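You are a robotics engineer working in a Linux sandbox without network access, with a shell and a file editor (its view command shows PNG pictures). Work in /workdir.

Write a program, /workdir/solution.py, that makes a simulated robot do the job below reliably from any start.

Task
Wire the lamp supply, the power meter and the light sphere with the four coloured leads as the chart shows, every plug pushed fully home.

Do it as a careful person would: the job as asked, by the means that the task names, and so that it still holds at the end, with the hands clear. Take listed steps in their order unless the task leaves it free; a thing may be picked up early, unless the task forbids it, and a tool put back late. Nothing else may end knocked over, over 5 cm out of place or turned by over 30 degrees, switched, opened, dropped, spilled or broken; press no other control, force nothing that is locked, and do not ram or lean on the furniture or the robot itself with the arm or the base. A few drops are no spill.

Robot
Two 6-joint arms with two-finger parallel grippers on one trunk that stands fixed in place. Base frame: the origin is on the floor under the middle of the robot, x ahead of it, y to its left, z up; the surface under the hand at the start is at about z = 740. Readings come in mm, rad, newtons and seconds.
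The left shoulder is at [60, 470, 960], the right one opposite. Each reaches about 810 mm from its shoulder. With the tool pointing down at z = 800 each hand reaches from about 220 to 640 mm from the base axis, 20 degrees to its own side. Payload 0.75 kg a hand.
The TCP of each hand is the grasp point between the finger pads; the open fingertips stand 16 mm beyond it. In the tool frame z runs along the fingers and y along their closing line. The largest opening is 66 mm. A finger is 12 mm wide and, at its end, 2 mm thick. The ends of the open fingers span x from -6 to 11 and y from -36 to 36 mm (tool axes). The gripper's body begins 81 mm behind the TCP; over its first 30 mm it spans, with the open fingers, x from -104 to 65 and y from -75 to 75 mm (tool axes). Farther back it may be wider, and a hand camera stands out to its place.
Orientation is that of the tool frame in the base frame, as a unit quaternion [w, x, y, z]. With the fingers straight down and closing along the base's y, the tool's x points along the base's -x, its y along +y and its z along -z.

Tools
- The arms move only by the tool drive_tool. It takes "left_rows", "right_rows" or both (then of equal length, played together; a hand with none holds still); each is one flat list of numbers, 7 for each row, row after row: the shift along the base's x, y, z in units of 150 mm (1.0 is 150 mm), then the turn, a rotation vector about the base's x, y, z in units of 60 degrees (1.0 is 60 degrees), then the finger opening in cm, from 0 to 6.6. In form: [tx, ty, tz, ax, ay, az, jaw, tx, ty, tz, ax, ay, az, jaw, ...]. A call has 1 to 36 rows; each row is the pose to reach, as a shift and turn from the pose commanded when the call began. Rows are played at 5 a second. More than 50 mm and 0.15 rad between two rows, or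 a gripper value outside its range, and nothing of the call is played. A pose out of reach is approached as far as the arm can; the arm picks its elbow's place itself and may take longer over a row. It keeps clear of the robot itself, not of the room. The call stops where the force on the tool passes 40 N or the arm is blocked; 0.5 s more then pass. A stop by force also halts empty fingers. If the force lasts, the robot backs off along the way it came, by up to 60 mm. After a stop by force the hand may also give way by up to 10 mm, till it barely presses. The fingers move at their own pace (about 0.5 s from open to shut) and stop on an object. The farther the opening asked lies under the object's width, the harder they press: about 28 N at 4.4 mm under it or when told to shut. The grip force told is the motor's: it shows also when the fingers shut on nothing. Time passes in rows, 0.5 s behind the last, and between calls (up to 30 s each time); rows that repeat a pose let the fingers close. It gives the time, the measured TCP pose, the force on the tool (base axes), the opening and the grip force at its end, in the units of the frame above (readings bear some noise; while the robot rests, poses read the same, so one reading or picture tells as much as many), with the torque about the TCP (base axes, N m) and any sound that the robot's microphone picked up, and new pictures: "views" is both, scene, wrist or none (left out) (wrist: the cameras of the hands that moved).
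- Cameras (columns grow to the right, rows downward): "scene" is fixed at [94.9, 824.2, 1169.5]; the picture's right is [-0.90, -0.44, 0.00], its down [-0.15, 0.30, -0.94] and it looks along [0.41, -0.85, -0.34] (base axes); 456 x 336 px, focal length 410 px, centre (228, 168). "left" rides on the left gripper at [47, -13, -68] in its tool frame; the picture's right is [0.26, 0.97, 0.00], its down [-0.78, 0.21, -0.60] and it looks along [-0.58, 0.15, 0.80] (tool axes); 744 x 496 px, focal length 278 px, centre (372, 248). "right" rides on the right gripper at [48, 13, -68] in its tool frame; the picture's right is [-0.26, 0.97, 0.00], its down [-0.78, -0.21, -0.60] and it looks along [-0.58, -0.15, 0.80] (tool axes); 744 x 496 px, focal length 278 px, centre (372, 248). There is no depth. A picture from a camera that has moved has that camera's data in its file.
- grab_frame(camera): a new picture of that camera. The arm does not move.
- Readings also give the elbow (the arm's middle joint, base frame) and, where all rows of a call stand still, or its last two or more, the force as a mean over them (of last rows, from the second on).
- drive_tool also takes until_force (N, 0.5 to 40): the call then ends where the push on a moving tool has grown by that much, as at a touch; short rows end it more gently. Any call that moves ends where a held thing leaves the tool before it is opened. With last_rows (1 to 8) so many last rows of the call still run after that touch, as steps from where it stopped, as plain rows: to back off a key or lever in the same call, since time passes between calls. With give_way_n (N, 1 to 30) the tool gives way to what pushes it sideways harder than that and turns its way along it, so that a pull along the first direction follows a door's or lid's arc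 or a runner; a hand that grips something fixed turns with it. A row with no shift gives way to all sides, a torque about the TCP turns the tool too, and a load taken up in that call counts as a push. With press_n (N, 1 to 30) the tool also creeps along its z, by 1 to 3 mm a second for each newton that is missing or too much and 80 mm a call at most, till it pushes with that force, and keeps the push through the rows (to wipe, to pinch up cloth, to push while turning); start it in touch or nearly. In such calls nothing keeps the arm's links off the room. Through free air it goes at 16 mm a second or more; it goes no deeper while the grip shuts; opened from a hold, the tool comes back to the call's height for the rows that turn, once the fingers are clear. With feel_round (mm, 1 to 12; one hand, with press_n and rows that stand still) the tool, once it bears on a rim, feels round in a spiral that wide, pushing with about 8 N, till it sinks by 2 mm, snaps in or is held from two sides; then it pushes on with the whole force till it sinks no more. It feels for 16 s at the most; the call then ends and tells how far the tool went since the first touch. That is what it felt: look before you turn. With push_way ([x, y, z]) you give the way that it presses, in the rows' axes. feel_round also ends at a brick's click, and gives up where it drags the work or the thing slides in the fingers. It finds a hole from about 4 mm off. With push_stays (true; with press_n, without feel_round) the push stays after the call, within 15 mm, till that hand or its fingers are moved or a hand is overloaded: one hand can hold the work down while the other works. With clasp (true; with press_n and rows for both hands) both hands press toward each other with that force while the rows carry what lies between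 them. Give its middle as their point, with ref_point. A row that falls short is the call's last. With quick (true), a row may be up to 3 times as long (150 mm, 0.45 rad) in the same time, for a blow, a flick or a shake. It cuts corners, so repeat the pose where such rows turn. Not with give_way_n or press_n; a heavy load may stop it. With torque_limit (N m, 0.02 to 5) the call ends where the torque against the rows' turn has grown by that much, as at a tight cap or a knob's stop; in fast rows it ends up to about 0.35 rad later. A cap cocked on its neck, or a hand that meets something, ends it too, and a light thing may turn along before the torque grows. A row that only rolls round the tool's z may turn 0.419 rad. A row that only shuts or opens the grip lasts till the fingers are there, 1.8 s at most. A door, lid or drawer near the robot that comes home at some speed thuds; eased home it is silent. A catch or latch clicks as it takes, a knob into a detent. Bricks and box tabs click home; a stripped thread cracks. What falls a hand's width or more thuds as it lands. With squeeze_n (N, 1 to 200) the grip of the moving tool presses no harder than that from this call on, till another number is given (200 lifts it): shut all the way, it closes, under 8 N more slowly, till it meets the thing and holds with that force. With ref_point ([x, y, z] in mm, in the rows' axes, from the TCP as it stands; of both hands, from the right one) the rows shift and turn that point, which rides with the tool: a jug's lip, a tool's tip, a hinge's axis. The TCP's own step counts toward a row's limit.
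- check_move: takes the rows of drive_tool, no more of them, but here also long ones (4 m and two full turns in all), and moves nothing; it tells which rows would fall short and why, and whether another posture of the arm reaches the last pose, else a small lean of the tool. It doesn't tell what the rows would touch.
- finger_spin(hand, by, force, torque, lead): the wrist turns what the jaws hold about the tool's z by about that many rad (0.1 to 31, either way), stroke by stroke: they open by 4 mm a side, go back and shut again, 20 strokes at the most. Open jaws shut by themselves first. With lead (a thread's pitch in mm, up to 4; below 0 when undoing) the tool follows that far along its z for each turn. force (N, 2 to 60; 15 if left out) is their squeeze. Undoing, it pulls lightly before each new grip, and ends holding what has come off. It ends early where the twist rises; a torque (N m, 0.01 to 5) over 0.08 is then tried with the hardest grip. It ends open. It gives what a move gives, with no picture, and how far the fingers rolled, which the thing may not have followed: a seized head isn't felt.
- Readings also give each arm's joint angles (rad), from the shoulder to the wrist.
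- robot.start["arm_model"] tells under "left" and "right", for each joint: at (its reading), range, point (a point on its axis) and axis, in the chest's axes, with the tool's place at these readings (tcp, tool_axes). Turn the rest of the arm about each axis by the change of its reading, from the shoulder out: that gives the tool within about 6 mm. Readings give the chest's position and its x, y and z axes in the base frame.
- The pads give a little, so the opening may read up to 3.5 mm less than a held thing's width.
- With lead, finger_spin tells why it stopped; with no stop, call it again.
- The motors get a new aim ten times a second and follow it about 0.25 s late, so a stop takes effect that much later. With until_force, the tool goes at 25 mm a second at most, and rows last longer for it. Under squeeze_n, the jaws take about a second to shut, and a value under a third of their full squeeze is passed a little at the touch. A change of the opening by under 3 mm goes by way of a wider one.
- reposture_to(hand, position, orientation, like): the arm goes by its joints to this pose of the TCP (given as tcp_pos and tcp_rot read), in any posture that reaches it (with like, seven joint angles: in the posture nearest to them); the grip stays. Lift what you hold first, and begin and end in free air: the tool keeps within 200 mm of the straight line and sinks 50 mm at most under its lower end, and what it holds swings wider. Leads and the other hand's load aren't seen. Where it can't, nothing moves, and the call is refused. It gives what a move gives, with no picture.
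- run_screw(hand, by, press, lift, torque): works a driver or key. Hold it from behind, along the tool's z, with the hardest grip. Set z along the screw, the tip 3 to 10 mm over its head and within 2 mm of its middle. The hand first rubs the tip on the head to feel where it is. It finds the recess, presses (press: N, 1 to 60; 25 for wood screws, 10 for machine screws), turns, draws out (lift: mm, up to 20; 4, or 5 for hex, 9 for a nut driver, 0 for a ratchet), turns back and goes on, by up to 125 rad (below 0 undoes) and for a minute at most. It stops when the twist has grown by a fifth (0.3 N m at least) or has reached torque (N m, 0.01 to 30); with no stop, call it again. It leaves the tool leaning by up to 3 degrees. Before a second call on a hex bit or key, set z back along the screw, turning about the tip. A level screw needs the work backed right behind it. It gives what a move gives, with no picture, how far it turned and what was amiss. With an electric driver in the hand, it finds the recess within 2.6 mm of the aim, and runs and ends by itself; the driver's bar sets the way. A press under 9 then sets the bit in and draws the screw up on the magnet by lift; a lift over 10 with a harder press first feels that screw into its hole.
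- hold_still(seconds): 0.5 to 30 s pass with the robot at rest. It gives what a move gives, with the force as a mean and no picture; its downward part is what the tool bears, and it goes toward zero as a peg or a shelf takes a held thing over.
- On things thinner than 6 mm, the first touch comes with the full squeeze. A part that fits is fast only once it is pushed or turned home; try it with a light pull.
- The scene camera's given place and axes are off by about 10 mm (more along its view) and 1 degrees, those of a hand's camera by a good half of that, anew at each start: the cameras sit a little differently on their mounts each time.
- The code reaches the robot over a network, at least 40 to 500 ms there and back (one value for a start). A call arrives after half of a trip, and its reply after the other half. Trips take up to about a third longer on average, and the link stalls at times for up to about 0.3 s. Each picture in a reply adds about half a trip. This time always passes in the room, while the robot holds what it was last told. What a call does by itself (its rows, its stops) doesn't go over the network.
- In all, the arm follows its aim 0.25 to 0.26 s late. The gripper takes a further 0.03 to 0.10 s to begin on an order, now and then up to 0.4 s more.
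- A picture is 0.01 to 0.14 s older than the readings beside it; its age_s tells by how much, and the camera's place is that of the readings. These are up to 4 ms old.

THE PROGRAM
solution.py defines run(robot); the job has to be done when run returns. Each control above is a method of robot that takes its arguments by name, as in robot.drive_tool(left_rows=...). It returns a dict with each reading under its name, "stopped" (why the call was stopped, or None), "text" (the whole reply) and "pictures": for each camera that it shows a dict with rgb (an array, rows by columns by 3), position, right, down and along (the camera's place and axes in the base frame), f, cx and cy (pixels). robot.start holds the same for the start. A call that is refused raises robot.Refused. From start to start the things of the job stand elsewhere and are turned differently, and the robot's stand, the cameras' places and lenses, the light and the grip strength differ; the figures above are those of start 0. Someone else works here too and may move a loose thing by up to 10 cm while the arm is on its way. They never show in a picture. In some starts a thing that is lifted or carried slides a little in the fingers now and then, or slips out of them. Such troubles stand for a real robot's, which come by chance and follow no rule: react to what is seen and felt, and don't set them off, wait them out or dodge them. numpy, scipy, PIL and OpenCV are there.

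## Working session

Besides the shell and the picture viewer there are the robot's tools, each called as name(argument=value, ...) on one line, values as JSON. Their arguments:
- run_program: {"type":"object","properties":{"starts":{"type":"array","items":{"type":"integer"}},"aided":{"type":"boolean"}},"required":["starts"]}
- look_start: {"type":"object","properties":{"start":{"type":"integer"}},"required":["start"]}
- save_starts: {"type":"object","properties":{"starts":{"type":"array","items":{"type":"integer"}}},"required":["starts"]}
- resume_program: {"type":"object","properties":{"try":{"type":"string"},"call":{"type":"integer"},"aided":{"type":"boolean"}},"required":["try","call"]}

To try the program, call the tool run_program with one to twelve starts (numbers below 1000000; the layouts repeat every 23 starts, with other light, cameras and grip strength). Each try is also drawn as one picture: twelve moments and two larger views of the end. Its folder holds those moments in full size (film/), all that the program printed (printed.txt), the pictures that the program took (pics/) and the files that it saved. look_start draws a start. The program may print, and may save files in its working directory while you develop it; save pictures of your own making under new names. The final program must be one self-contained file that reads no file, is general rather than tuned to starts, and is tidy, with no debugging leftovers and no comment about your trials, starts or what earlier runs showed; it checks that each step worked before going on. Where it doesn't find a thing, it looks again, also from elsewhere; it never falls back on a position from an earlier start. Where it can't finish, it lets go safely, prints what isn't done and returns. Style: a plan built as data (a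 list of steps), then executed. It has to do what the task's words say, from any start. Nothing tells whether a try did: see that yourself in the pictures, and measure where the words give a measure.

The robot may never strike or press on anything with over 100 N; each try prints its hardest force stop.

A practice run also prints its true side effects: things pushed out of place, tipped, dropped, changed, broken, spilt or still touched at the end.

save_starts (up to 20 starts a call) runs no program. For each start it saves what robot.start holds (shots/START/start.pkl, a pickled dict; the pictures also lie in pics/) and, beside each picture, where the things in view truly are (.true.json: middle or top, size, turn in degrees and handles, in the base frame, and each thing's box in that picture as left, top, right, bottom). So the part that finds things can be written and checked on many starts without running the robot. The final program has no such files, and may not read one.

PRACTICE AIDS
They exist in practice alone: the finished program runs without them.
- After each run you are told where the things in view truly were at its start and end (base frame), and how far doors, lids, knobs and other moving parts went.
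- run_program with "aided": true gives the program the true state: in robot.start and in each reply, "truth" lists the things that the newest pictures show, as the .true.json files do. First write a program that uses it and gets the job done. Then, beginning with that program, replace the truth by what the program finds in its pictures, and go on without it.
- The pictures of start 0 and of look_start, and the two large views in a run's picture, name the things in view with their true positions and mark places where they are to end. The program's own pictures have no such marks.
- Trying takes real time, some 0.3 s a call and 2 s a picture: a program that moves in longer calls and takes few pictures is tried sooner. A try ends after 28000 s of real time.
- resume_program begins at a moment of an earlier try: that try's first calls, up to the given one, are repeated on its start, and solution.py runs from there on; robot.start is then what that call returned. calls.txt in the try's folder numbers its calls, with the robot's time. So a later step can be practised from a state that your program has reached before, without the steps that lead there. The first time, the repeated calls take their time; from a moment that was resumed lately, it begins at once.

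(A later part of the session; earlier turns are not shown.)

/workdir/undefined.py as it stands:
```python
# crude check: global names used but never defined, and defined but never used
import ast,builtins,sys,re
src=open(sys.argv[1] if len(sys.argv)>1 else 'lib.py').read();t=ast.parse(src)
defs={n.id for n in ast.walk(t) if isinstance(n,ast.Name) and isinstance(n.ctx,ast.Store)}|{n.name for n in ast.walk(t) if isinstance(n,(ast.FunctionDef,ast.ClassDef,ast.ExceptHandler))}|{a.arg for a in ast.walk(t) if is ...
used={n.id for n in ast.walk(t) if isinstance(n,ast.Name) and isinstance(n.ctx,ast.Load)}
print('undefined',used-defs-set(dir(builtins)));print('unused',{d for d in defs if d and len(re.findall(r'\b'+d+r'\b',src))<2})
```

```bash
cd /workdir && ./build.sh devhead.py; python3 undefined.py; wc -l src/*.py; awk 'length>120{print FILENAME": "FNR}' src/*.py; cat build.sh; cat devhead.py; cat devpress.py
```

```text
undefined set()
unused {'__str__'}
  191 src/a_geometry.py
  353 src/b_pictures.py
  349 src/c_plugs.py
  204 src/d_arm.py
  171 src/e_planning.py
  575 src/f_job.py
   63 src/g_main.py
 1906 total
#!/bin/bash
# build.sh [dev parts]: src -> lib.py and solution.py (no argument: the final program)
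cd /workdir
cat src/*.py > lib.py
cat lib.py "$@" > solution.py
python3 -m py_compile solution.py


# ---- dev
import pickle,time,traceback,sys
np.set_printoptions(precision=1,suppress=True,linewidth=200)
VIEWS=[];CALLS=[];LIMIT=800
class Enough(Exception): pass
class Spy:
    def __init__(s,r):
        s.r=r;s.start=r.start;s.Refused=r.Refused;s.n=0;s.truth=r.start.get('truth');s.base=set(r.start)|{'taken','truth','left_mean force','right_mean force','stops so far'}
    def __getattr__(s,k):
        def f(**a):
            if s.n>LIMIT: raise Enough()
            rep=getattr(s.r,k)(**a);s.n+=1
            if rep.get('truth'): s.truth=rep['truth']
            odd={k[:40]:rep[k] for k in rep if k not in s.base and 'allow a turn' not in k and 'stopped in' not in k}
            if odd or rep.get('stopped'): print('      !call',s.n,(rep.get('stopped') or '')[:80],odd or '')
            return rep
        return f
def ps(p):
    e=Rotation.from_matrix(p[:3,:3]).as_euler('ZYX',degrees=True)
    return f"({p[0,3]:.0f},{p[1,3]:.0f},{p[2,3]:.1f} y{e[0]:.0f} u{-e[1]:.0f} r{e[2]:.0f})"
def wrap(owner,name,after=None,before=None):
    old=owner[name] if isinstance(owner,dict) else getattr(owner,name)
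    def new(*a,**k):
        if before: before(*a,**k)
        r=old(*a,**k)
        if after: after(r,*a,**k)
        return r
    owner.__setitem__(name,new) if isinstance(owner,dict) else setattr(owner,name,new)
def callers():
    f=sys._getframe();out=[]
    while f:
        if f.f_code.co_name in Job.__dict__: out.append(f.f_code.co_name)
        f=f.f_back
    return out
def _look(v,a):
    v.id=len(VIEWS)
    VIEWS.append(dict(hand=a.hand,tag='<'.join(callers()[:2]),call=a.robot.n,rgb=cv2.imencode('.png',v.rgb.astype(np.uint8))[1],f=v.focal,angles=v.angles,opening=v.opening,tool=v.tool,mount=a.calibration.mount,truth=a.robot.truth,base=a.calibration.base(),force=a.force))
wrap(Arm,'look',_look)
wrap(Arm,'command',lambda r,a,aims,jaw=None:CALLS.append(dict(call=a.robot.n,hand=a.hand,tag=callers()[0],aims=np.array(aims),aim=a.aim,angles=a.angles,tool=a.tool,force=a.force,opening=a.opening)))
def _obs(r,job,v):
    VIEWS[v.id].update(tool=v.tool,mount=inverse(v.tool)@v.camera,plugs=sum(r.values(),[]),seated=dict(job.depths))
    if 'calibrate' not in callers(): print('    see',v.id,VIEWS[v.id]['tag'][:5],' '.join(c+''.join(map(ps,P)) for c,P in r.items() if P))
wrap(Job,'observe',_obs)
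def _cal(r,job,h):
    c=job.arms[h].calibration;VIEWS[-1].update(values=c.values,chain=vars(c.chain))
    print('  CAL',h,c.values[:3],c.values[3:9]*1000,'mount',c.mount[:3,3],len(c.sightings))
wrap(Job,'calibrate',_cal)
wrap(Job,'take',lambda r,job,k,p,g:print('    GRIP',g.arm.opening,g.arm.reply[g.arm.hand+'_grasp_force']),lambda job,k,p,g:print('  TAKE',k,SOCKET_COLOUR[k],ps(p),g.arm.hand,'tilt',g.tilt,'roll',g.roll,'yaw',g.yaw,'cost %.1f'%g.cost,'call',g.arm.robot.n))
wrap(Job,'lay_down',None,lambda job,g:print('  LAY',ps(g),'call',job.hold.arm.robot.n))
wrap(Job,'enter',None,lambda job:print('  ENTER',job.hold.socket,job.hold.arm.hand,np.array(best_roll(job.hold.arm,job.hold.pose,job.hold.socket)),'call',job.hold.arm.robot.n))
wrap(Job,'push_home',None,lambda job,k:print('  PUSH_HOME',k))
wrap(Job,'judge',lambda r,job,v,k:print('    depth',k,len(VIEWS)-1,'%.1f'%job.depths[k]))
wrap(globals(),'best_order',lambda r,l,s,y:print('ORDER',r,y,' '.join(f'{k}{ps(p)}' for k,p in l.items())))
def _held(r,v,c,e):
    VIEWS[v.id].update(plug=e if r is None else r,colour=c,expected=e)
    if r is None: print('    held',v.id,'NONE')
    else: print('    held',v.id,'m%.2f'%PlugSearch(v,c,v.clear).edge_match(r),'slip',(difference(e,r)*[1,1,1,57,57,57])[[0,1,2,3,4]],'pads',carry(inverse(r)@v.tool,(3.4,0,12)),'up %.1f'%np.degrees(r[2,0]),'tip',pin_tip(r))
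wrap(globals(),'find_held_plug',_held)
wrap(globals(),'find_hole',lambda r,v,e,p,reach:print('      hole',None if r is e else r[1:],'TIP',pin_tip(p)-r))
wrap(globals(),'find_seated_plug',lambda r,v,c,k:VIEWS[v.id].update(colour=c,socket=k,plugs=[] if r is None else [r]))
def _track(r,s,g):
    VIEWS[s.view.id].update(plugs=[] if r is None else [r],expected=g);print('    track',s.view.id,r is not None and ps(r))
wrap(LooseSearch,'track',_track)
def _stroke(r,a,t,ru,jaw=None):
    if 'enter' not in callers(): print('    down err',(a.tool-t)[:3,3],'tips %.1f'%min(carry(a.tool,[(8.3,12,16),(8.3,-12,16),(-1.5,0,16)])[:,2]),'F',a.force)
wrap(Arm,'stroke',_stroke)
wrap(Arm,'push',lambda r,a,sh,f,p:print('    push',np.array(sh),f,'went',(a.tool-a.t0)[:3,3],'F',a.force),lambda a,sh,f,p:setattr(a,'t0',a.tool))
wrap(Job,'draw_out',lambda r,job,k:print('  DRAWN',ps(job.lying[SOCKET_COLOUR[k]][-1].pose)),lambda job,k:print('  DRAW_OUT',k))
wrap(globals(),'leads_over',lambda r,v,c,p:r.sum()>5 and print('    over',v.id,r.sum((0,1))))
wrap(globals(),'upper_lead',lambda r,v,c,p:print('    upper',v.id,c,p,r))
wrap(Arm,'grip',lambda r,a,j:j==0 and 'take' not in callers() and print('    grip',a.opening,'tips',carry(a.tool,FINGERTIP),a.force))
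_run=run
def run(robot):
    robot=Spy(robot);t0=time.process_time()
    try: _run(robot)
    except Exception: traceback.print_exc()
    finally:
        print('cpu',round(time.process_time()-t0),'calls',robot.n,'views',len(VIEWS))
        pickle.dump(VIEWS,open('views.pkl','wb'));pickle.dump(CALLS,open('moves.pkl','wb'));print(' '*3000)

def _press(r,job,hole):
    k=list(job.depths)[-1]
    job.inspect(k);job.push_home(k);job.inspect(k)
wrap(Job,'insert',_press)
```

```bash
cd /workdir && cat src/d_arm.py src/e_planning.py
```

```text
# ---------------------------------------------------------------- arms

def read_tool(reply, hand):
    w, x, y, z = reply[hand + "_tcp_rot"]
    return frame(reply[hand + "_tcp_pos"], Rotation.from_quat([x, y, z, w]).as_matrix())


def read_camera(picture):
    axes = np.transpose([picture["right"], picture["down"], picture["along"]])
    return frame(picture["position"], Rotation.from_matrix(axes).as_matrix())


def tool_pose(position, yaw=0.0, tilt=0.0, roll=0.0):
    """The tool with its fingers tilted forward from straight down."""
    return frame(position, turned(yaw, tilt, roll) @ FINGERS_DOWN)


HAND_POINTS = np.array([*itertools.product((-104, -60, -20, 20, 65), (-75, -37, 0, 37, 75), (-81, -111)),
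                        *itertools.product((-55, 0, 55), (-55, 0, 55), (-150, -200, -250)),
                        *itertools.product((35, 62), (-28, 28), (-62,))], float)


def hand_clearance(tool, opening, boxes=CASES):
    """How far the hand, but for its fingertips, stays from the table, the sphere and the boxes."""
    fingers = np.reshape([np.linspace(solid[:4], solid[4:], 5)[1:] for solid in finger_solids(opening)], (-1, 3))
    hand = np.r_[HAND_POINTS, fingers]
    points = carry(tool, hand)
    outside = np.maximum(boxes[:, 0] - points[:, None], points[:, None] - boxes[:, 1]).max(2)
    from_sphere = np.linalg.norm(points - SPHERE_CENTRE, axis=1) - SPHERE_RADIUS
    return min(outside.min(), points[hand[:, 2] < -20, 2].min(), from_sphere.min())


class Arm:
    """One arm, moved in true poses of the bench frame.

    Each joint trails its command by its friction, so each is commanded that much ahead of where it is to be.
    """
    FRICTION = np.array([0.003, 0.014, 0.0105, 0.002, 0.005, 0.002])
    STICKING = np.array([0.007, 0.020, 0.015, 0.010, 0.010, 0.012])
    STIFFNESS = np.array([80, 220, 300, 70, 150, 60]) * 1000.0

    def __init__(self, robot, hand):
        self.robot, self.hand = robot, hand
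        self.side = 1 if hand == "left" else -1
        self.chain = Chain(robot.start, hand)
        self.told_mount = inverse(read_tool(robot.start, hand)) @ read_camera(robot.start["pictures"][hand])
        self.calibration = Calibration(self.chain, self.told_mount)
        self.jaw = OPEN
        self.read(robot.start)
        self.aim = self.angles.copy()
        self.parked = False

    def read(self, reply):
        self.reply = reply
        self.angles = self.chain.sharpen(reply[self.hand + "_joint angles"], read_tool(reply, self.hand))
        self.opening = reply[self.hand + "_grip_width"]
        self.force = np.array(reply.get(self.hand + "_mean force", reply[self.hand + "_force"]))

    @property
    def tool(self):
        return self.calibration.tool(self.angles)

    def heard(self, sound):
        return sound in self.reply.get("heard", "")

    def look(self):
        """A picture from where the hand is."""
        picture = self.robot.grab_frame(camera=self.hand)["pictures"][self.hand]
        pose = read_camera(picture) @ inverse(self.told_mount)
        self.angles = self.chain.sharpen(self.reply[self.hand + "_joint angles"], pose)
        view = View(picture, self.angles, self.opening)
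        self.calibration.place(view)
        return view

    def room(self, tool):
        """How far the joints stay from their ends, and the wrist from lying straight or turning over (rad).

        A low hand near the robot's own stand counts as having little room too.
        """
        angles = self.calibration.angles(tool, self.chain.rest, margin=0.0)
        if angles is None:
            return -1.0
        ends = np.abs(angles[:, None] - self.chain.limits).min()
        stand = (carry(inverse(self.calibration.base()) @ tool, (0, 0, -75))[::2] - STAND_ZONE).max()
        return min(ends, 0.7 * (angles[4] - 0.13), 0.2 * (2.6 - abs(angles[3])), stand / 120)

    def within_reach(self, tool):
        """This pose, drawn toward the arm's own side and if need be set upright, until it is easy and clear."""
        home = carry(self.calibration.base(), [290, 300 * self.side, 0])
        for upright, share in itertools.product((0, 0.3, 0.6, 1), np.arange(0, 1, 0.06)):
            pose = shifted(blend(tool, tool_pose(tool[:3, 3]), upright), (home - tool[:3, 3]) * [share, share, 0])
            if self.room(pose) > 0.06 and hand_clearance(pose, OPEN) > 20:
                return pose
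        raise Trouble(f"the {self.hand} hand cannot get near {np.round(tool[:3, 3])}")

    def gaze(self, point, distance, tilt=15.0, yaw=0.0):
        """A pose from which the camera sees a point below the fingers."""
        tool = tool_pose((0, 0, 0), yaw, tilt)
        sight = self.calibration.mount[:3, 3] + distance * unit(np.array([-0.27, 0.07 * self.side, 1]))
        return self.within_reach(shifted(tool, point - carry(tool, sight)))

    def path(self, poses, pace):
        """Joint angles through the poses, slowing at the end. The tool goes straight, and the wrist turns evenly."""
        stations = [self.angles]
        for pose in poses:
            angles = self.calibration.angles(pose, stations[-1], margin=-0.02)
            stations.append(angles if angles is not None and angles[4] > 0 else self.solve(pose, self.chain.rest))
        tools = np.array([self.chain.forward(angles) for angles in stations])
        steps = np.array([difference(a, b) for a, b in zip(tools, tools[1:])])
        rows = np.max([np.linalg.norm(steps[:, :3], axis=1) / pace,
                       np.linalg.norm(steps[:, 3:], axis=1) / min(0.11, pace / 150),
                       np.abs(np.diff(stations, axis=0)).max(1) / 0.22], 0)
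        marks = np.r_[0, np.cumsum(rows + 1e-6)]
        speeds = np.r_[0.5, np.ones(int(marks[-1])), 0.5, 0.2]
        times = np.cumsum(speeds) / speeds.sum() * marks[-1]
        between = np.transpose([np.interp(times, marks, column) for column in np.c_[tools[:, :3, 3], stations].T])
        return [self.chain.reach(row[:3], row[3:]) for row in between]

    def solve(self, tool, near):
        angles = self.calibration.angles(tool, near, margin=-0.02)
        if angles is None:
            raise Trouble(f"the {self.hand} hand cannot reach {np.round(tool[:3, 3])}")
        return angles

    def move(self, *poses, pace=35.0, jaw=None):
        self.follow(self.path(poses, pace), jaw)
        self.aim = self.angles + np.clip(self.aim - self.angles, -self.STICKING, self.STICKING)

    def follow(self, track, jaw=None):
        """Go through joint angles. A hand that meets something goes back the way it came."""
        track = [self.angles] + track
        ahead, aims = np.clip(self.aim - self.angles, -self.FRICTION, self.FRICTION), []
        for before, angles in zip(track, track[1:]):
            ahead = np.clip(ahead + 20 * (angles - before), -self.FRICTION, self.FRICTION)
            aims.append(angles + ahead)
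        self.command(aims, jaw)
        stop = self.reply["stopped"]
        if stop and ("force" in stop or "blocked" in stop):
            self.command(track[np.linalg.norm(np.array(track) - self.angles, axis=1).argmin()::-1])
            raise Snag(f"the {self.hand} hand met something on its way")
        if stop:
            raise Trouble(f"the {self.hand} hand lost what it held")

    def stroke(self, tool, run_up, jaw=None):
        """Draw back and come up to a pose, always in the same rhythm, so that friction acts the same each time."""
        shares = (0.6, 1, 1, 0.85, 0.6, 0.35, 0.15, 0.04, 0, 0)
        self.follow([self.solve(shifted(tool, -share * np.array(run_up)), self.angles) for share in shares], jaw)

    def approach(self, tool, run_up, jaw):
        """Come to a pose in strokes. The first ends short of it, and each makes up for the miss of the last."""
        correction = np.zeros(3)
        for short in (0.5, 0, 0, 0):
            goal = shifted(tool, -short * np.array(run_up))
            self.stroke(shifted(goal, correction), run_up, jaw)
            miss = (goal - self.tool)[:3, 3]
            miss[2] = max(miss[2], 0.5) if self.grounded else miss[2]
            if not short and np.linalg.norm(miss) < 1.5:
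                break
            correction += np.clip(miss, -6, 6)

    def push(self, shift, force, point):
        """Go on by a shift, and bear with so much more force at a point of the tool.

        The joints are not equally soft, so each is commanded ahead by its own share of the load.
        """
        pose, jacobian = self.chain.jacobian(self.angles)
        load = jacobian.T @ np.r_[force, np.cross(pose[:3, :3] @ point, force)] / self.STIFFNESS
        change = self.solve(shifted(self.tool, shift), self.angles) - self.angles + load
        shares = np.r_[np.linspace(0, 1, 3 + int(np.linalg.norm(shift) / 2))[1:], 1, 1]
        self.command(self.aim + np.outer(shares, change))

    @property
    def grounded(self):
        """Whether the hand bears on something below it."""
        return self.force[2] > 9

    def relax(self):
        self.command([(self.aim + self.angles) / 2, self.angles, self.angles])

    def grip(self, jaw):
        self.command([self.aim, self.aim], jaw)

    def command(self, aims, jaw=None):
        """Play joint aims as rows of the drive tool."""
        self.jaw, self.parked = self.jaw if jaw is None else jaw, False
        origin = last = self.chain.forward(self.aim)
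        rows = []
        for count, aim in enumerate(np.clip(aims, *(self.chain.limits + [0.01, -0.01]).T), 1):
            goal = self.chain.forward(aim)
            step = difference(last, goal)
            parts = 1 + int(max(np.linalg.norm(step[:3]) / 48, np.linalg.norm(step[3:]) / 0.14))
            for part in range(1, parts + 1):
                pose = blend(last, goal, part / parts)
                rows += [*(pose[:3, 3] - origin[:3, 3]) / 150,
                         *rot_vector(pose[:3, :3] @ origin[:3, :3].T) / np.radians(60), self.jaw / 10]
            last, self.aim = goal, aim
            if len(rows) >= 7 * 30 or count == len(aims):
                self.read(self.robot.drive_tool(**{self.hand + "_rows": [float(value) for value in rows]}))
                if self.reply["stopped"] or any("out of reach" in key for key in self.reply):
                    self.aim = self.angles.copy()
                    return
                origin, rows = goal, []


# ---------------------------------------------------------------- planning

GRASP_OPENING = 24.0
HOVER_OPENING = 36.0
TIP_GAP = 1.5
CARRY_HEIGHT = 72.0
TAUT = 280.0


@dataclass
class Grasp:
    """How an arm takes a lying plug: the fingers' tilt along it, their roll about it, and from which end."""
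    arm: Arm
    tilt: float
    roll: float = 0.0
    yaw: float = 0.0
    cost: float = 0.0

    def tool(self, plug, along=-3.0):
        """The tool's pose with the fingertips beside the plug's body, nearly down to its underside."""
        axes = turned(0, self.tilt) @ FINGERS_DOWN
        tips = frame(-np.array([(axes @ PAD_MIDDLE)[0], 0, (axes @ FINGERTIP)[2] + BODY_HALF[2]]), axes)
        rise = max(TIP_GAP, 0.5 * GRASP_OPENING * np.sin(np.radians(abs(self.roll))))
        return plug @ frame((along, 0, rise), turned(self.yaw, 0, self.roll)) @ tips

    def above(self, plug):
        return shifted(self.tool(plug), level(plug)[:3, :3] @ turned(self.yaw) @ [-18, 0, 30])

    def awkwardness(self, plug, boxes):
        return max(pose_cost(self.arm, [self.tool(plug)], boxes),
                   pose_cost(self.arm, [self.above(plug)], boxes, HOVER_OPENING))


def pose_cost(arm, tools, boxes, opening=GRASP_OPENING):
    """What speaks against these poses: joints near their ends and little room round the hand."""
    clearance = min(hand_clearance(tool, opening, boxes) for tool in tools)
    room = min(arm.room(tool) for tool in tools) if clearance > 4 else -1
    return np.inf if room < 0.04 else max(0, 0.2 - room) * 12 + max(0, 14 - clearance) / 8


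def tilt_cost(tilt):
    return abs(tilt - 23) / 12


def best_grasp(arm, tilt, plug, boxes, yaw=0.0):
    best = Grasp(arm, tilt, cost=np.inf)
    for roll in (0, -10, 10, -20, 20, -28, 28):
        grasp = Grasp(arm, tilt, roll, yaw, (roll / 14) ** 2)
        if grasp.cost < best.cost:
            grasp.cost += grasp.awkwardness(plug, boxes)
            best = min(best, grasp, key=lambda option: option.cost)
    return best


def best_roll(arm, held, socket):
    """The cost and the roll about the pin with which an arm best puts a plug, held like this, into a socket."""
    best = (np.inf, 0.0)
    for roll in -arm.side * np.array([0, 8, -8, 16, -16, 24, 32]):
        if (roll / 22) ** 2 < best[0]:
            tools = [plug_in(socket, depth, roll) @ inverse(held) for depth in (-25, PIN_LENGTH + 3)]
            best = min(best, ((roll / 22) ** 2 + pose_cost(arm, tools, CASES), roll))
    across = abs(carry(arm.calibration.base(), arm.chain.points[0])[1] - SOCKET_Y[socket])
    return best[0] + max(0, across - 400) / 60, best[1]


def direct_grasp(arms, plug, socket, boxes):
    """The best grasp with which a plug can go straight into a socket, or None."""
    best = None
    for arm, tilt in itertools.product(arms, (23, 29, 35, 41, 15)):
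        cost = tilt_cost(tilt) + best_roll(arm, inverse(Grasp(arm, tilt).tool(np.eye(4))), socket)[0]
        if cost < (best.cost if best else 6):
            grasp = best_grasp(arm, tilt, plug, boxes)
            grasp.cost += cost
            best = grasp if grasp.cost < (best.cost if best else 6) else best
    return best


def cable_course(plug, other):
    """Roughly where the cable between two plugs runs, seen from above."""
    ends = [carry(pose, (RELIEF_END, 0, 0))[:2] for pose in (plug, other)]
    t = np.linspace(0, 1, 33)[:, None]
    for bulge in range(240, -1, -10):
        course = ((1 - t) ** 2 * ((1 + 2 * t) * ends[0] - 3 * t * bulge * plug[:2, 0])
                  + t ** 2 * ((3 - 2 * t) * ends[1] - 3 * (1 - t) * bulge * other[:2, 0]))
        if np.linalg.norm(np.diff(course, axis=0), axis=1).sum() <= CABLE_LENGTH:
            break
    return np.r_[[plug[:2, 3]], course, [other[:2, 3]]]


def gaps(points, others):
    """How far each of the points is from the nearest of the others."""
    return np.linalg.norm(np.reshape(points, (-1, 1, 2)) - others, axis=2).min(1)


def nearness(points, others, within):
    return max(0.0, 1 - gaps(points, others).min() / within)


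def in_front_of(socket):
    return np.array([(x, SOCKET_Y[socket]) for x in range(-120, 0, 10)])


def other_end(socket):
    return sum(LEAD_SOCKETS[SOCKET_COLOUR[socket]]) - socket


def dragged(plug, socket):
    """Where a loose plug comes to lie when the other end of its lead goes into a socket."""
    side = np.sign(plug[1, 3] - SOCKET_Y[socket])
    if abs(plug[1, 3] - SOCKET_Y[socket]) < TAUT:
        return plug
    return frame((min(plug[0, 3] - 15, -70), SOCKET_Y[socket] + side * TAUT, BODY_HALF[2]), turned(side * 65))


def trailed(plug, start, stop):
    """Where a plug comes to lie when a spot of its cable is dragged from one pose to another."""
    middle, length = plug[:2, 3], apart(plug, start)
    for hand in np.linspace(start[:2, 3], stop[:2, 3], 8):
        way = unit(middle - hand)
        middle = hand + length * way
    return frame((*middle, BODY_HALF[2]), turned(np.degrees(np.arctan2(way[1], way[0]))))


def best_order(lying, seated, layers):
    """The order of the sockets in which the leads get least in each other's way.

    lying is {socket: its loose plug}; of two ends, the one with the higher layer lies on top. An end that is lifted
    from under another lead winds round it, which leads that are bound for opposite sides are too short for.
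    """
    def end(socket, done):
        if socket in done:
            return plug_in(socket, PIN_LENGTH)
        plug = lying.get(socket)
        pulled = plug is not None and other_end(socket) in done and other_end(socket) not in seated
        return dragged(plug, other_end(socket)) if pulled else plug

    @functools.cache
    def course(socket, done):
        plug, partner = end(socket, done), end(other_end(socket), done)
        return plug[None, :2, 3] if partner is None else cable_course(plug, partner)

    def leg(socket, done):
        return course(socket, done & {socket, other_end(socket)})[:20]

    @functools.cache
    def step_cost(socket, done):
        own, partner = leg(socket, done), other_end(socket)
        cost = sum(3 * nearness(own[0], in_front_of(k), 45) for k in done)
        for other in (done | set(lying)) - {socket, partner}:
            moved = other in done and other not in seated
            on_top = 1 if moved else (1 + np.sign(layers[other] - layers[socket])) / 2
            crossing = min(1, 1.5 * nearness(own, leg(other, done), 25))
            cost += on_top * crossing * (6 if SOCKET_Y[other] * SOCKET_Y[socket] < 0 else 0.5 if other in done else 2.5)
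            cost += (0.7 + 2.3 * on_top) * nearness(own[0], leg(other, done), 40)
        if partner in lying and partner not in done:
            span = (lying[partner][1, 3] - SOCKET_Y[socket]) * np.sign(socket - partner)
            cost += max(0, span - 220) / 60 + min(6, max(0, 70 - span) / 20)
        return cost

    @functools.cache
    def rest(done, last):
        options = []
        for socket in set(lying) - done:
            cost, order = rest(done | {socket}, socket)
            detour = 0 if last is None else abs(SOCKET_Y[socket] - SOCKET_Y[last]) / 2000
            options.append((cost + step_cost(socket, done) + detour, [socket] + order))
        return min(options, default=(0, []))

    return rest(frozenset(seated), None)[1]
```

```bash
cd /workdir && cat src/f_job.py
```

```text
# ---------------------------------------------------------------- the job

# Places to look from, for the left hand (mirrored for the right): x, y, z, yaw, tilt.
FIRST_LOOKS = [(-175, 110, 155, 0, 45), (-200, 60, 140, -10, 50), (-170, 200, 160, -15, 48), (-210, 160, 130, 10, 50)]
FURTHER_LOOKS = [(-150, 90, 120, -15, 25), (-130, 220, 110, 15, 30), (-160, 170, 190, 0, 0), (-190, 310, 220, 0, 0),
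                 (-190, 40, 220, -10, 0)]
# Places to look at a plug in its socket from: distance, tilt, yaw.
SOCKET_LOOKS = [(150, 22, 0), (150, 30, 25), (150, 30, -25)]
SURE = 0.62
HOME = PIN_LENGTH - 1.5
PATIENCE = 3
# The stretch of a plug's axis that no other lead may cover, by how often the plug has been drawn out.
CLEAR_STRETCH = [(-36, 15), (-22, 15), (-5, 15)]
RUN_UP = (18, 0, 0)


def spiral(count):
    """Where to aim, beside the middle of a socket, after so many well aimed misses."""
    return 0.6 * np.sqrt(max(count - 1, 0)) * np.array([0, np.sin(2.4 * count), np.cos(2.4 * count)])


@dataclass
class Sighting:
    """A plug that was seen lying on the table."""
    pose: np.ndarray
    trust: float


@dataclass
class Hold:
    """A plug between the fingers, with its pose in the tool frame and the place on the table that it came from.

    The idle force is what the joints' friction makes the arm read while it moves freely toward the socket.
    """
    socket: int
    grasp: Grasp
    pose: np.ndarray
    origin: np.ndarray
    idle_force: np.ndarray = None

    @property
    def arm(self):
        return self.grasp.arm

    @property
    def colour(self):
        return SOCKET_COLOUR[self.socket]

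    @property
    def plug(self):
        return self.arm.tool @ self.pose

    def tool_for(self, plug):
        return plug @ inverse(self.pose)

    def push(self, travel, force):
        """Push the plug on, and bear on it with this force along x but none from the side, which would jam the pin."""
        borne = self.idle_force - self.arm.force
        self.arm.push((travel, 0, 0), (force, 0, 0) - borne, carry(self.pose, (BODY_HALF[0], 0, 0)))

    def press_in(self, travel, still_held):
        """Push ever harder until the plug snaps in, slips in the fingers or goes no farther."""
        for force in range(13, 26, 2):
            self.push(travel, force)
            if self.arm.reply["stopped"]:
                return
            if self.arm.heard("snap"):
                return self.push(1.5, max(force, 15))
            if not still_held() or np.linalg.norm(self.idle_force - (force, 0, 0)) > 31:
                return
            travel = 2

    def check_pressed(self):
        """See that the plug has not jammed in the mouth of its socket. Gives whether the fingers still have a hold."""
        self.check()
        if pin_tip(self.plug)[0] < 8 or abs(pitch_of(self.plug)) > 9:
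            raise Trouble(f"the {self.colour} plug jams in the mouth of {SOCKETS[self.socket]}")
        return carry(inverse(self.pose), PAD_MIDDLE)[0] < 7

    def check(self):
        """See how the plug lies in the fingers now. Gives the picture."""
        view = self.arm.look()
        flat_sides = 10 < self.arm.opening < 13.5
        plug = find_held_plug(view, self.colour, view.tool @ self.pose) if flat_sides else None
        if plug is None:
            raise Trouble(f"the {self.colour} plug is not properly in the fingers")
        seen = inverse(view.tool) @ plug
        slid = np.linalg.norm(pin_tip(seen) - pin_tip(self.pose)) > 1
        self.pose = seen if slid else blend(self.pose, seen, 0.5)
        return view

    def check_alone(self):
        """See that no other lead has come up with the plug: it would stay in place in the picture as the hand rises."""
        riding = leads_over(self.arm.look(), self.colour, self.plug)
        if riding.sum() > 12:
            self.arm.move(shifted(self.arm.tool, (0, 0, 28)), pace=14)
            again = leads_over(self.arm.look(), self.colour, self.plug)
            riding = np.minimum(cv2.dilate(riding, np.ones((17, 17))), again)
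        if riding.sum() > 12:
            raise Snag(f"another lead hangs over the {self.colour} plug")

    def roll_for_socket(self):
        """The roll about the pin with which the plug goes in; Trouble if it is not held well enough for that."""
        cost, roll = best_roll(self.arm, self.pose, self.socket)
        pads = carry(inverse(self.pose), PAD_MIDDLE)
        if cost == np.inf or not -14 < pads[0] < 6.5 or abs(pads[1]) > 1.5 or pads[2] > 5:
            raise Trouble(f"the {self.colour} plug sits badly in the fingers")
        return roll


class Job:
    def __init__(self, robot):
        self.arms = {hand: Arm(robot, hand) for hand in HANDS}
        self.ready = []
        self.lying = {colour: [] for colour in WIRING}
        self.depths = {}
        self.layers = np.zeros(len(SOCKETS))
        self.mishaps = [0] * len(SOCKETS)
        self.draws = [0] * len(SOCKETS)
        self.hold = None

    def undone(self):
        return [socket for socket in range(len(SOCKETS)) if self.depths.get(socket, 0) < HOME]

    # ------------------------------------------------------------ moving about

    def boxes(self):
        """The instruments and the plugs in their sockets."""
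        plugs = [socket_point(socket) + [(-45, -9, -9), (0, 9, 9)] for socket in self.depths]
        return np.array([*CASES, *plugs])

    def table_edge(self):
        return self.ready[0].calibration.base()[0, 3] + TABLE_EDGE

    def travel(self, arm, tool, jaw=OPEN):
        """Take an empty hand to a pose, over the leads and away from the instruments; the other arm makes room."""
        for other in self.arms.values():
            if other is not arm:
                self.park(other.hand)
        arm.move(*self.way_round(arm, tool), tool, jaw=jaw)

    def way_round(self, arm, tool):
        if apart(arm.tool, tool) < 30:
            return []
        raised = [shifted(pose, np.array([-0.4, 0, 1]) * max(0, 90 - pose[2, 3])) for pose in (arm.tool, tool)]
        middle = [arm.within_reach(blend(*raised, share)) for share in (0.25, 0.5, 0.75)]
        return [pose if arm.room(pose) > 0.03 else arm.within_reach(pose) for pose in (raised[0], *middle, raised[1])]

    def park(self, hand):
        arm = self.arms[hand]
        if not arm.parked:
            tool = arm.calibration.base() @ tool_pose((290, 400 * arm.side, 1000), 0, 10)
            arm.move(*self.way_round(arm, tool), tool, pace=45, jaw=OPEN)
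            arm.parked = True

    # ------------------------------------------------------------ looking

    def calibrate(self, hand):
        """Find the row of sockets, and from it how this arm and its camera truly stand."""
        arm, views = self.arms[hand], []
        calibration = arm.calibration
        calibration.restart(self.ready[0].calibration.values[:2] if self.ready else None)

        def look(x, y, z, yaw, tilt):
            self.travel(arm, arm.within_reach(tool_pose((x, y * arm.side, z), yaw * arm.side, tilt)))
            views.append(arm.look())
            if len(views) in (1, 4):
                calibration.mount = fit_mount(views, arm.told_mount)
            calibration.place(views[-1])
            return views[-1], find_rings(views[-1])

        for place in FIRST_LOOKS:
            named = name_rings(*look(*place))
            if named:
                break
        else:
            raise Trouble(f"the {hand} camera does not find the row of sockets")
        misfit = calibration.add(views[-1], named)
        for place in FURTHER_LOOKS:
            named = match_rings(*look(*place), 25)
            misfit = calibration.add(views[-1], named) if named else misfit
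        if misfit > 1.2 or len(calibration.sightings) < 4:
            raise Trouble(f"the {hand} camera's pictures of the sockets do not agree")
        self.ready.append(arm)
        for view in views:
            calibration.place(view)
            self.observe(view)

    def missing(self, colour):
        return sum(socket not in self.depths for socket in LEAD_SOCKETS[colour])

    def known(self, colour, trust=SURE):
        """The plugs of a lead that are known to lie on the table, from left to right."""
        best = sorted(self.lying[colour], key=lambda seen: -seen.trust)[:self.missing(colour)]
        return sorted((seen.pose for seen in best if seen.trust > trust), key=lambda pose: -pose[1, 3])

    def ends(self, colour):
        """The poses of a lead's plugs, in their sockets or on the table."""
        return [plug_in(k, PIN_LENGTH) for k in LEAD_SOCKETS[colour] if k in self.depths] + self.known(colour, 0.5)

    def observe(self, view):
        """Bring what is known of the lying plugs up to date. Gives what the picture shows: {colour: [pose]}."""
        sight, shown = table_in_sight(view, self.boxes()), {}
        for colour in filter(self.missing, WIRING):
            found = [Sighting(pose, trust) for trust, pose in LooseSearch(view, colour, sight).find_all()]
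            for old in self.lying[colour]:
                same = [new for new in found if apart(new.pose, old.pose) < 14]
                body = view.project(carry(old.pose, [(x, 0, 3) for x in range(-20, 13, 4)]))
                gone = sample(sight, body).min() > 0.99 and sample(view.masks[colour], body).mean() < 0.3
                if same and same[0].pose[:3, 0] @ old.pose[:3, 0] > 0.9:
                    same[0].trust = max(same[0].trust, old.trust)
                elif not gone and not (same and same[0].trust > min(SURE, old.trust)):
                    found = [new for new in found if all(new is not twin for twin in same)] + [old]
            fresh = [seen for seen in found if all(seen is not old for old in self.lying[colour])]
            self.lying[colour], shown[colour] = found, [seen.pose for seen in fresh if seen.trust > SURE]
        return shown

    def note(self, colour, plug, trust):
        others = [seen for seen in self.lying[colour] if apart(seen.pose, plug) > 20]
        self.lying[colour] = others + [Sighting(plug, trust)]

    def doubt(self, colour):
        for seen in self.lying[colour]:
            seen.trust = min(seen.trust, SURE)

    def look_at(self, point, distance, tilt=15.0, yaw=0.0):
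        """A picture of a point, by the arm at work if that is near enough."""
        def handicap(arm):
            return -arm.side * carry(inverse(arm.calibration.base()), point)[1] + 160 * arm.parked

        if not self.ready:
            raise Trouble("neither hand has found the instruments")
        arm = min(self.ready, key=handicap)
        self.travel(arm, arm.gaze(point, distance, tilt, yaw))
        return arm.look()

    def find(self, colour):
        """Look until a lead's loose plugs are known: first where they may be, then all over the table."""
        hints = sorted(self.lying[colour], key=lambda seen: -seen.trust)[:3]
        middle = SOCKET_Y[LEAD_SOCKETS[colour]].mean()
        across = sorted(range(-420, 421, 140), key=lambda y: (y * middle < 0, abs(y - middle)))
        looks = [(seen.pose[:3, 3], 230, 10, 0) for seen in hints]
        looks += [((x, y, 0), 260, tilt, 0) for y in across for x, tilt in ((-90, 15), (-210, -10))]
        looks += [(seen.pose[:3, 3], 190, 20, yaw) for seen in hints for yaw in (-35, 35)]
        for point, distance, tilt, yaw in looks:
            if len(self.known(colour)) == self.missing(colour):
                return self.known(colour)
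            self.observe(self.look_at(np.array(point, float), distance, tilt, yaw))
        plugs = self.known(colour) or self.known(colour, 0.3)
        if not plugs:
            raise Trouble(f"no loose {colour} plug is to be seen")
        return plugs

    def plug_for(self, socket):
        return self.find(SOCKET_COLOUR[socket])[0 if socket < other_end(socket) else -1]

    def compare(self, colours):
        """If two leads cross, see which of them lies on top."""
        courses = [cable_course(*ends) for ends in map(self.ends, colours) if len(ends) == 2]
        if len(courses) == 2 and gaps(*courses).min() < 20:
            point = np.r_[courses[0][gaps(*courses).argmin()], 0]
            verdicts = (upper_lead(self.look_at(point, distance, -10), colours, point) for distance in (200, 160))
            upper = next(filter(None, verdicts), None)
            for colour in colours if upper else ():
                self.layers[LEAD_SOCKETS[colour]] += 1 if colour == upper else -1

    # ------------------------------------------------------------ taking and laying down

    def hover(self, colour, plug, grasp):
        """Bring the open hand over a loose plug. Gives a picture from there and the plug's pose in it."""
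        for _ in range(4):
            if grasp.awkwardness(resting(plug), self.boxes()) == np.inf:
                raise Trouble(f"the {colour} plug needs another grasp")
            self.travel(grasp.arm, grasp.above(resting(plug)), jaw=HOVER_OPENING)
            view = grasp.arm.look()
            shown = [pose for pose in self.observe(view)[colour] if apart(pose, plug) < 40]
            before, plug = plug, shown[0] if shown else LooseSearch(view, colour, view.clear).track(plug)
            if plug is None:
                self.doubt(colour)
                raise Trouble(f"the {colour} plug is not where it was")
            self.note(colour, before, 0.0)
            self.note(colour, plug, 1.0)
            if apart(before, plug) < 12 and before[:3, 0] @ plug[:3, 0] > 0.96:
                break
        return view, plug

    def take(self, socket, plug, grasp):
        """Pick a plug up. The first stroke ends above it and shows by how much the arm misses."""
        arm, colour = grasp.arm, SOCKET_COLOUR[socket]
        view, plug = self.hover(colour, plug, grasp)
        along, correction = free_spot(view, colour, plug), np.zeros(3)
        self.doubt(colour)
        for height, most in ((12, 12), (0, 3), (0, 1.5), (0, 0)):
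            goal = shifted(grasp.tool(resting(plug), along), (0, 0, height))
            arm.stroke(shifted(goal, correction), (0, 0, -20), jaw=GRASP_OPENING)
            view = arm.look()
            correction += np.clip((goal - view.tool)[:3, 3], (-most, -most, 0.5 if arm.grounded else -most), 12)
            search = LooseSearch(view, colour, view.clear)
            seen = search.track(plug)
            plug = plug if seen is None else seen
            if search.covered(plug, *CLEAR_STRETCH[min(self.draws[socket], 2)]):
                raise Snag(f"another lead lies over the {colour} plug")
            miss = (grasp.tool(resting(plug), along) - view.tool)[:3, 3]
            if np.linalg.norm(miss[:2]) < 3.5 and (-3 if arm.grounded else -1.8) < miss[2] < 2.5:
                break
        arm.grip(0)
        self.note(colour, plug, 0.0)
        self.hold = Hold(socket, grasp, between_pads(inverse(arm.tool) @ plug), resting(plug))
        if arm.opening < 3 or arm.reply["stopped"]:
            raise Trouble(f"the fingers did not close on the {colour} plug")
        arm.move(shifted(arm.tool, (0, 0, 10)), shifted(grasp.above(resting(plug)), (0, 0, 8)), pace=14)
        self.hold.check_alone()
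        self.layers[socket] = self.layers.max() + 1

    def carry_to(self, goal):
        """Carry the held plug to a pose, over the other leads and clear of the plugs that are in."""
        def raised(plug):
            return shifted(plug, (min(0, -65 - plug[0, 3]), 0, CARRY_HEIGHT - plug[2, 3]))

        hold = self.hold
        way = [goal] if apart(hold.plug, goal) < 30 else [raised(hold.plug), raised(goal), goal]
        hold.arm.move(*map(hold.tool_for, way), pace=20)

    def others(self, socket):
        """Where the other leads run, and the cables of the plugs that are in, seen from above."""
        leads = map(self.ends, WIRING.keys() - {SOCKET_COLOUR[socket]})
        return [cable_course(*ends) for ends in leads if len(ends) == 2] + [in_front_of(k) for k in self.depths]

    def place_costs(self, socket, plug, places):
        """What speaks against each of these poses on the table, for a plug that is bound for a socket."""
        partners = [end for end in self.ends(SOCKET_COLOUR[socket]) if apart(end, plug) > 20]
        others, edge = self.others(socket), self.table_edge()

        def cost(place):
            spans = [(partner[1, 3] - place[1, 3]) * np.sign(socket - other_end(socket)) for partner in partners]
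            return (sum(4 * nearness(place[:2, 3], points, 45) for points in others) + abs(heading(place)) / 40
                    + sum(max(0, span - 230, 70 - span) / 25 for span in spans) + max(0, edge + 70 - place[0, 3]) / 4
                    + abs(place[1, 3] - SOCKET_Y[socket]) / 150 + abs(place[0, 3] + 90) / 150)

        return np.array([cost(place) for place in places])

    def free_places(self, socket, plug):
        """Poses on the table for a plug that is bound for a socket, the best first."""
        places = np.array([frame((x, SOCKET_Y[socket] + y, BODY_HALF[2]), turned(yaw)) for x in (-70, -105, -140, -175)
                           for y in range(-300, 301, 25) for yaw in (0, -30, 30, -70, 70)])
        return places[self.place_costs(socket, plug, places).argsort()[:300]]

    def can_lay(self, grasp, plug, place):
        return (pose_cost(grasp.arm, [grasp.tool(place)], self.boxes()) < 1.6
                and grasp.arm.room(shifted(grasp.tool(blend(plug, place, 0.5)), (0, 0, 50))) > 0.03)

    def better_place(self, socket, plug):
        """A grasp and a pose on the table that bring a plug within one move of its socket, or at least nearer."""
        grasps = [best_grasp(arm, tilt, plug, self.boxes(), yaw) for arm in self.ready for yaw in (0, 180)
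                  for tilt in (23, 5, 36, -12)]
        grasps = sorted((grasp for grasp in grasps if grasp.cost < np.inf),
                        key=lambda grasp: grasp.cost + tilt_cost(grasp.tilt) / 3 + grasp.yaw / 200)
        fallback = None
        for place in self.free_places(socket, plug):
            if apart(place, plug) > 40 or place[:3, 0] @ plug[:3, 0] < 0.8:
                grasp = next((grasp for grasp in grasps[:6] if self.can_lay(grasp, plug, place)), None)
                if grasp and direct_grasp(self.ready, place, socket, self.boxes()):
                    return grasp, place
                fallback = fallback or (grasp and (grasp, place))
        if not fallback:
            raise Snag(f"the {SOCKET_COLOUR[socket]} plug lies where no hand can take it")
        return fallback

    def lay_down(self, place):
        hold, arm = self.hold, self.hold.arm
        goal = hold.grasp.tool(place) @ hold.pose
        goal = shifted(goal, (0, 0, -min(carry(goal, np.r_[BODY, RELIEF, PIN])[:, 2].min(), 1)))
        self.carry_to(shifted(goal, (0, 0, 15)))
        arm.move(hold.tool_for(goal), pace=6)
        arm.grip(GRASP_OPENING)
        self.hold = None
        self.note(hold.colour, place, SURE)
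        arm.move(shifted(arm.tool, (0, 0, 35)), pace=12)

    def strain(self, socket, behind, hand):
        """What speaks against taking a lead here by a spot this far behind its plug: it may tug at the other end."""
        if other_end(socket) not in self.depths:
            return 0.0
        anchor = plug_in(other_end(socket), PIN_LENGTH + RELIEF_END)
        slack = CABLE_LENGTH - RELIEF_END - behind - apart(anchor, hand)
        return np.inf if slack < 20 else max(0, 50 - slack) / 6

    def drags(self, socket, plug, view):
        """Ways to drag a plug by its cable: cost, grasp, where it is taken and let go, and where the plug ends."""
        others, boxes, edge = self.others(socket), self.boxes(), self.table_edge()
        for spot_cost, spot in LooseSearch(view, SOCKET_COLOUR[socket], view.clear).trace_cable(plug):
            grasp = min((best_grasp(arm, 15, spot, boxes, yaw) for arm in self.ready for yaw in (0, 180)),
                        key=lambda option: option.cost)
            behind = apart(spot, plug)
            stops = [spot @ frame(axes=turned(yaw)) @ frame((-length, 0, 12))
                     for yaw in range(-75, 76, 25) for length in (45, 70, 95, 120)]
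            places = [trailed(plug, spot, stop) for stop in stops]
            for stop, place, cost in zip(stops, places, self.place_costs(socket, plug, places)):
                way = np.linspace(spot[:2, 3], stop[:2, 3], 8)[2:]
                cost += sum(3 * nearness(way, points, 30) for points in others) + max(0, 70 - apart(place, plug)) / 10
                cost += pose_cost(grasp.arm, [grasp.tool(stop)], boxes) + max(0, edge + 60 - stop[0, 3]) / 10
                yield cost + spot_cost + grasp.cost + self.strain(socket, behind, stop), grasp, spot, stop, place

    def draw_out(self, socket):
        """Take the cable some way behind a plug, and drag the plug clear of whatever lies over or beside it."""
        colour, plug = SOCKET_COLOUR[socket], self.plug_for(socket)
        self.mishaps[socket], self.draws[socket] = 0, self.draws[socket] + 1
        view = self.look_at(carry(level(plug), (-70, 0, 0)), 200, 0)
        cost, grasp, spot, stop, place = min(self.drags(socket, plug, view), key=lambda drag: drag[0])
        if cost == np.inf:
            raise Trouble(f"the {colour} cable lies where no hand can take it")
        arm = grasp.arm
        self.travel(arm, grasp.above(spot), jaw=GRASP_OPENING)
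        arm.approach(shifted(grasp.tool(spot), (0, 0, 1.5)), (0, 0, -20), jaw=18)
        arm.grip(9)
        for _ in range(4):
            if not arm.grounded:
                arm.push((0, 0, -1), (0, 0, -2), FINGERTIP)
        arm.grip(0)
        self.doubt(colour)
        if arm.opening < 1.5:
            raise Snag(f"the fingers did not close on the {colour} cable")
        arm.move(shifted(arm.tool, (0, 0, 12)), grasp.tool(stop), pace=12)
        self.note(colour, plug, 0.0)
        self.note(colour, place, SURE)
        self.open_hands()

    def let_go(self, caught):
        """After a mishap: lay down what a hand holds, in a free place or, if it is caught, back where it was."""
        hold = self.hold
        in_socket = hold and pin_tip(hold.plug)[0] > -5 and apart(hold.plug, plug_in(hold.socket, 5)) < 20
        if hold and hold.arm.opening > 3:
            if in_socket:
                hold.arm.move(shifted(hold.arm.tool, (-35, 0, 0)), pace=6)
            places = (place for place in self.free_places(hold.socket, hold.plug)
                      if self.can_lay(hold.grasp, level(hold.plug), place))
            self.lay_down(hold.origin if caught else next(places, hold.origin))
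        elif hold:
            self.note(hold.colour, shifted(hold.plug, (0, 0, BODY_HALF[2] - hold.plug[2, 3])), 0.1)
            if in_socket:
                self.depths[hold.socket] = 0.0
        self.open_hands()

    def open_hands(self):
        self.hold = None
        for arm in self.ready:
            if arm.jaw == 0:
                arm.grip(GRASP_OPENING)
            if arm.tool[2, 3] < 60:
                arm.move(arm.tool @ frame((0, 0, -30)), pace=12)

    # ------------------------------------------------------------ plugging in

    def connect(self, socket):
        """Fetch the plug for a socket and push it home. One that keeps giving trouble is first drawn into the open."""
        try:
            if socket in self.depths:
                self.inspect(socket)
            else:
                if self.mishaps[socket] >= PATIENCE:
                    self.draw_out(socket)
                self.fetch(socket)
                self.enter()
                self.insert()
            if self.depths[socket] < HOME:
                self.push_home(socket)
        except Trouble as trouble:
            self.mishaps[socket] += PATIENCE if isinstance(trouble, Snag) else 1
            raise

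    def fetch(self, socket):
        """Take the plug so that it can go into its socket; if it lies badly for that, first lay it elsewhere."""
        for _ in range(4):
            plug = self.plug_for(socket)
            grasp = direct_grasp(self.ready, resting(plug), socket, self.boxes())
            if grasp:
                return self.take(socket, plug, grasp)
            grasp, place = self.better_place(socket, resting(plug))
            self.take(socket, plug, grasp)
            self.lay_down(place)
        raise Trouble(f"the {SOCKET_COLOUR[socket]} plug does not come within reach of its socket")

    def enter(self):
        """Bring the pin of the held plug into the mouth of its socket."""
        hold, arm, socket = self.hold, self.hold.arm, self.hold.socket
        view, hole = hold.check(), socket_point(socket)
        roll = hold.roll_for_socket()

        def tool_at(depth):
            return hold.tool_for(shifted(plug_in(socket, depth, roll), hole - socket_point(socket)))

        self.carry_to(plug_in(socket, -30, roll))
        peek = shifted(tool_at(-16), best_peek(view, hold.pose, tool_at(-16), hole))
        arm.stroke(peek, RUN_UP)
        correction = (peek - arm.tool)[:3, 3]
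        hole = find_hole(hold.check(), hole, hold.plug, 4.0)
        depth, misses = -4.0, 0
        for _ in range(24):
            hold.roll_for_socket()
            arm.stroke(shifted(tool_at(depth), correction), RUN_UP)
            hole = find_hole(hold.check(), hole, hold.plug, 2.0)
            tip = pin_tip(hold.plug) - hole
            hold.idle_force = arm.force if depth < 0 else hold.idle_force
            if depth > 0 and np.linalg.norm(tip[1:] - spiral(misses)[1:]) < 1.5:
                arm.push((7.5 - np.clip(tip[0], 2, 4), 0, 0), (2, 0, 0), pin_tip(hold.pose))
                hold.check()
                if pin_tip(hold.plug)[0] > 5:
                    return
                misses += 1
            error = spiral(misses) + [depth, 0, 0] - tip
            if depth < 0:
                correction += error * (1 if np.linalg.norm(error[1:]) > 1.2 else 0.7)
                depth = 3.5 if np.linalg.norm(error[1:]) < 1.2 else depth
            else:
                correction[1:] += 0.5 * np.clip(error[1:], -2.5, 2.5)
        raise Trouble(f"the {hold.colour} plug does not find the socket {SOCKETS[socket]}")

    def insert(self):
        hold = self.hold
        hold.press_in(PIN_LENGTH + 1 - pin_tip(hold.plug)[0], hold.check_pressed)
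        self.hold, self.depths[hold.socket] = None, 0.0
        self.release(hold.arm, hold.socket)

    def release(self, arm, socket):
        """Let go of a plug in its socket, and see how deep it sits."""
        arm.relax()
        arm.grip(32)
        arm.move(arm.tool @ frame((0, 0, -35)), pace=12)
        self.judge(arm.look(), socket)

    def judge(self, view, socket):
        """Measure how deep the plug in a socket sits; from more places if this picture leaves any doubt."""
        more = (self.look_at(socket_point(socket) - [20, 0, 0], *place) for place in SOCKET_LOOKS)
        depths = []
        for picture in itertools.chain([view], more):
            plug = find_seated_plug(picture, SOCKET_COLOUR[socket], socket)
            depths += [] if plug is None else [pin_tip(plug)[0]]
            if depths and np.median(depths) > HOME + 0.6:
                break
        if not depths:
            self.depths.pop(socket, None)
            raise Trouble(f"there is no {SOCKET_COLOUR[socket]} plug in {SOCKETS[socket]}")
        self.depths[socket] = np.median(depths)

    def take_seated(self, socket, along):
        """Close the fingers on a plug in its socket, this far from the middle of its body."""
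        below = frame((-90, SOCKET_Y[socket], BODY_HALF[2]))
        holds = [Hold(socket, grasp, inverse(grasp.tool(frame((0, 0, -4)), along)), below)
                 for grasp in itertools.starmap(Grasp, itertools.product(self.ready, (23, 30, 37)))]
        hold = min(holds, key=lambda hold: best_roll(hold.arm, hold.pose, socket)[0] + 0.5 * hold.arm.parked)
        tool = hold.tool_for(plug_in(socket, self.depths[socket], best_roll(hold.arm, hold.pose, socket)[1]))
        self.travel(hold.arm, tool @ frame((0, 0, -35)), jaw=32)
        hold.arm.move(shifted(tool, (-5, 0, 0)), pace=10)
        hold.arm.approach(tool, (12, 0, 0), jaw=28)
        hold.idle_force = hold.arm.force
        hold.arm.grip(0)
        return hold

    def push_home(self, socket):
        """Take a plug that is partly in by its neck, so that the fingers bear on the back of its body, and push.

        If that does not bring it home, something is in between: it is taken again, to be pulled out.
        """
        hold = self.take_seated(socket, RELIEF_END + 2.5)
        hold.press_in(3, lambda: hold.arm.opening > 2)
        self.release(hold.arm, socket)
        if self.depths[socket] < HOME:
            self.hold = self.take_seated(socket, -3)
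            del self.depths[socket]
            raise Trouble(f"the plug in {SOCKETS[socket]} does not go fully home")

    def inspect(self, socket):
        self.judge(self.look_at(socket_point(socket) - [20, 0, 0], 150, 22), socket)
```

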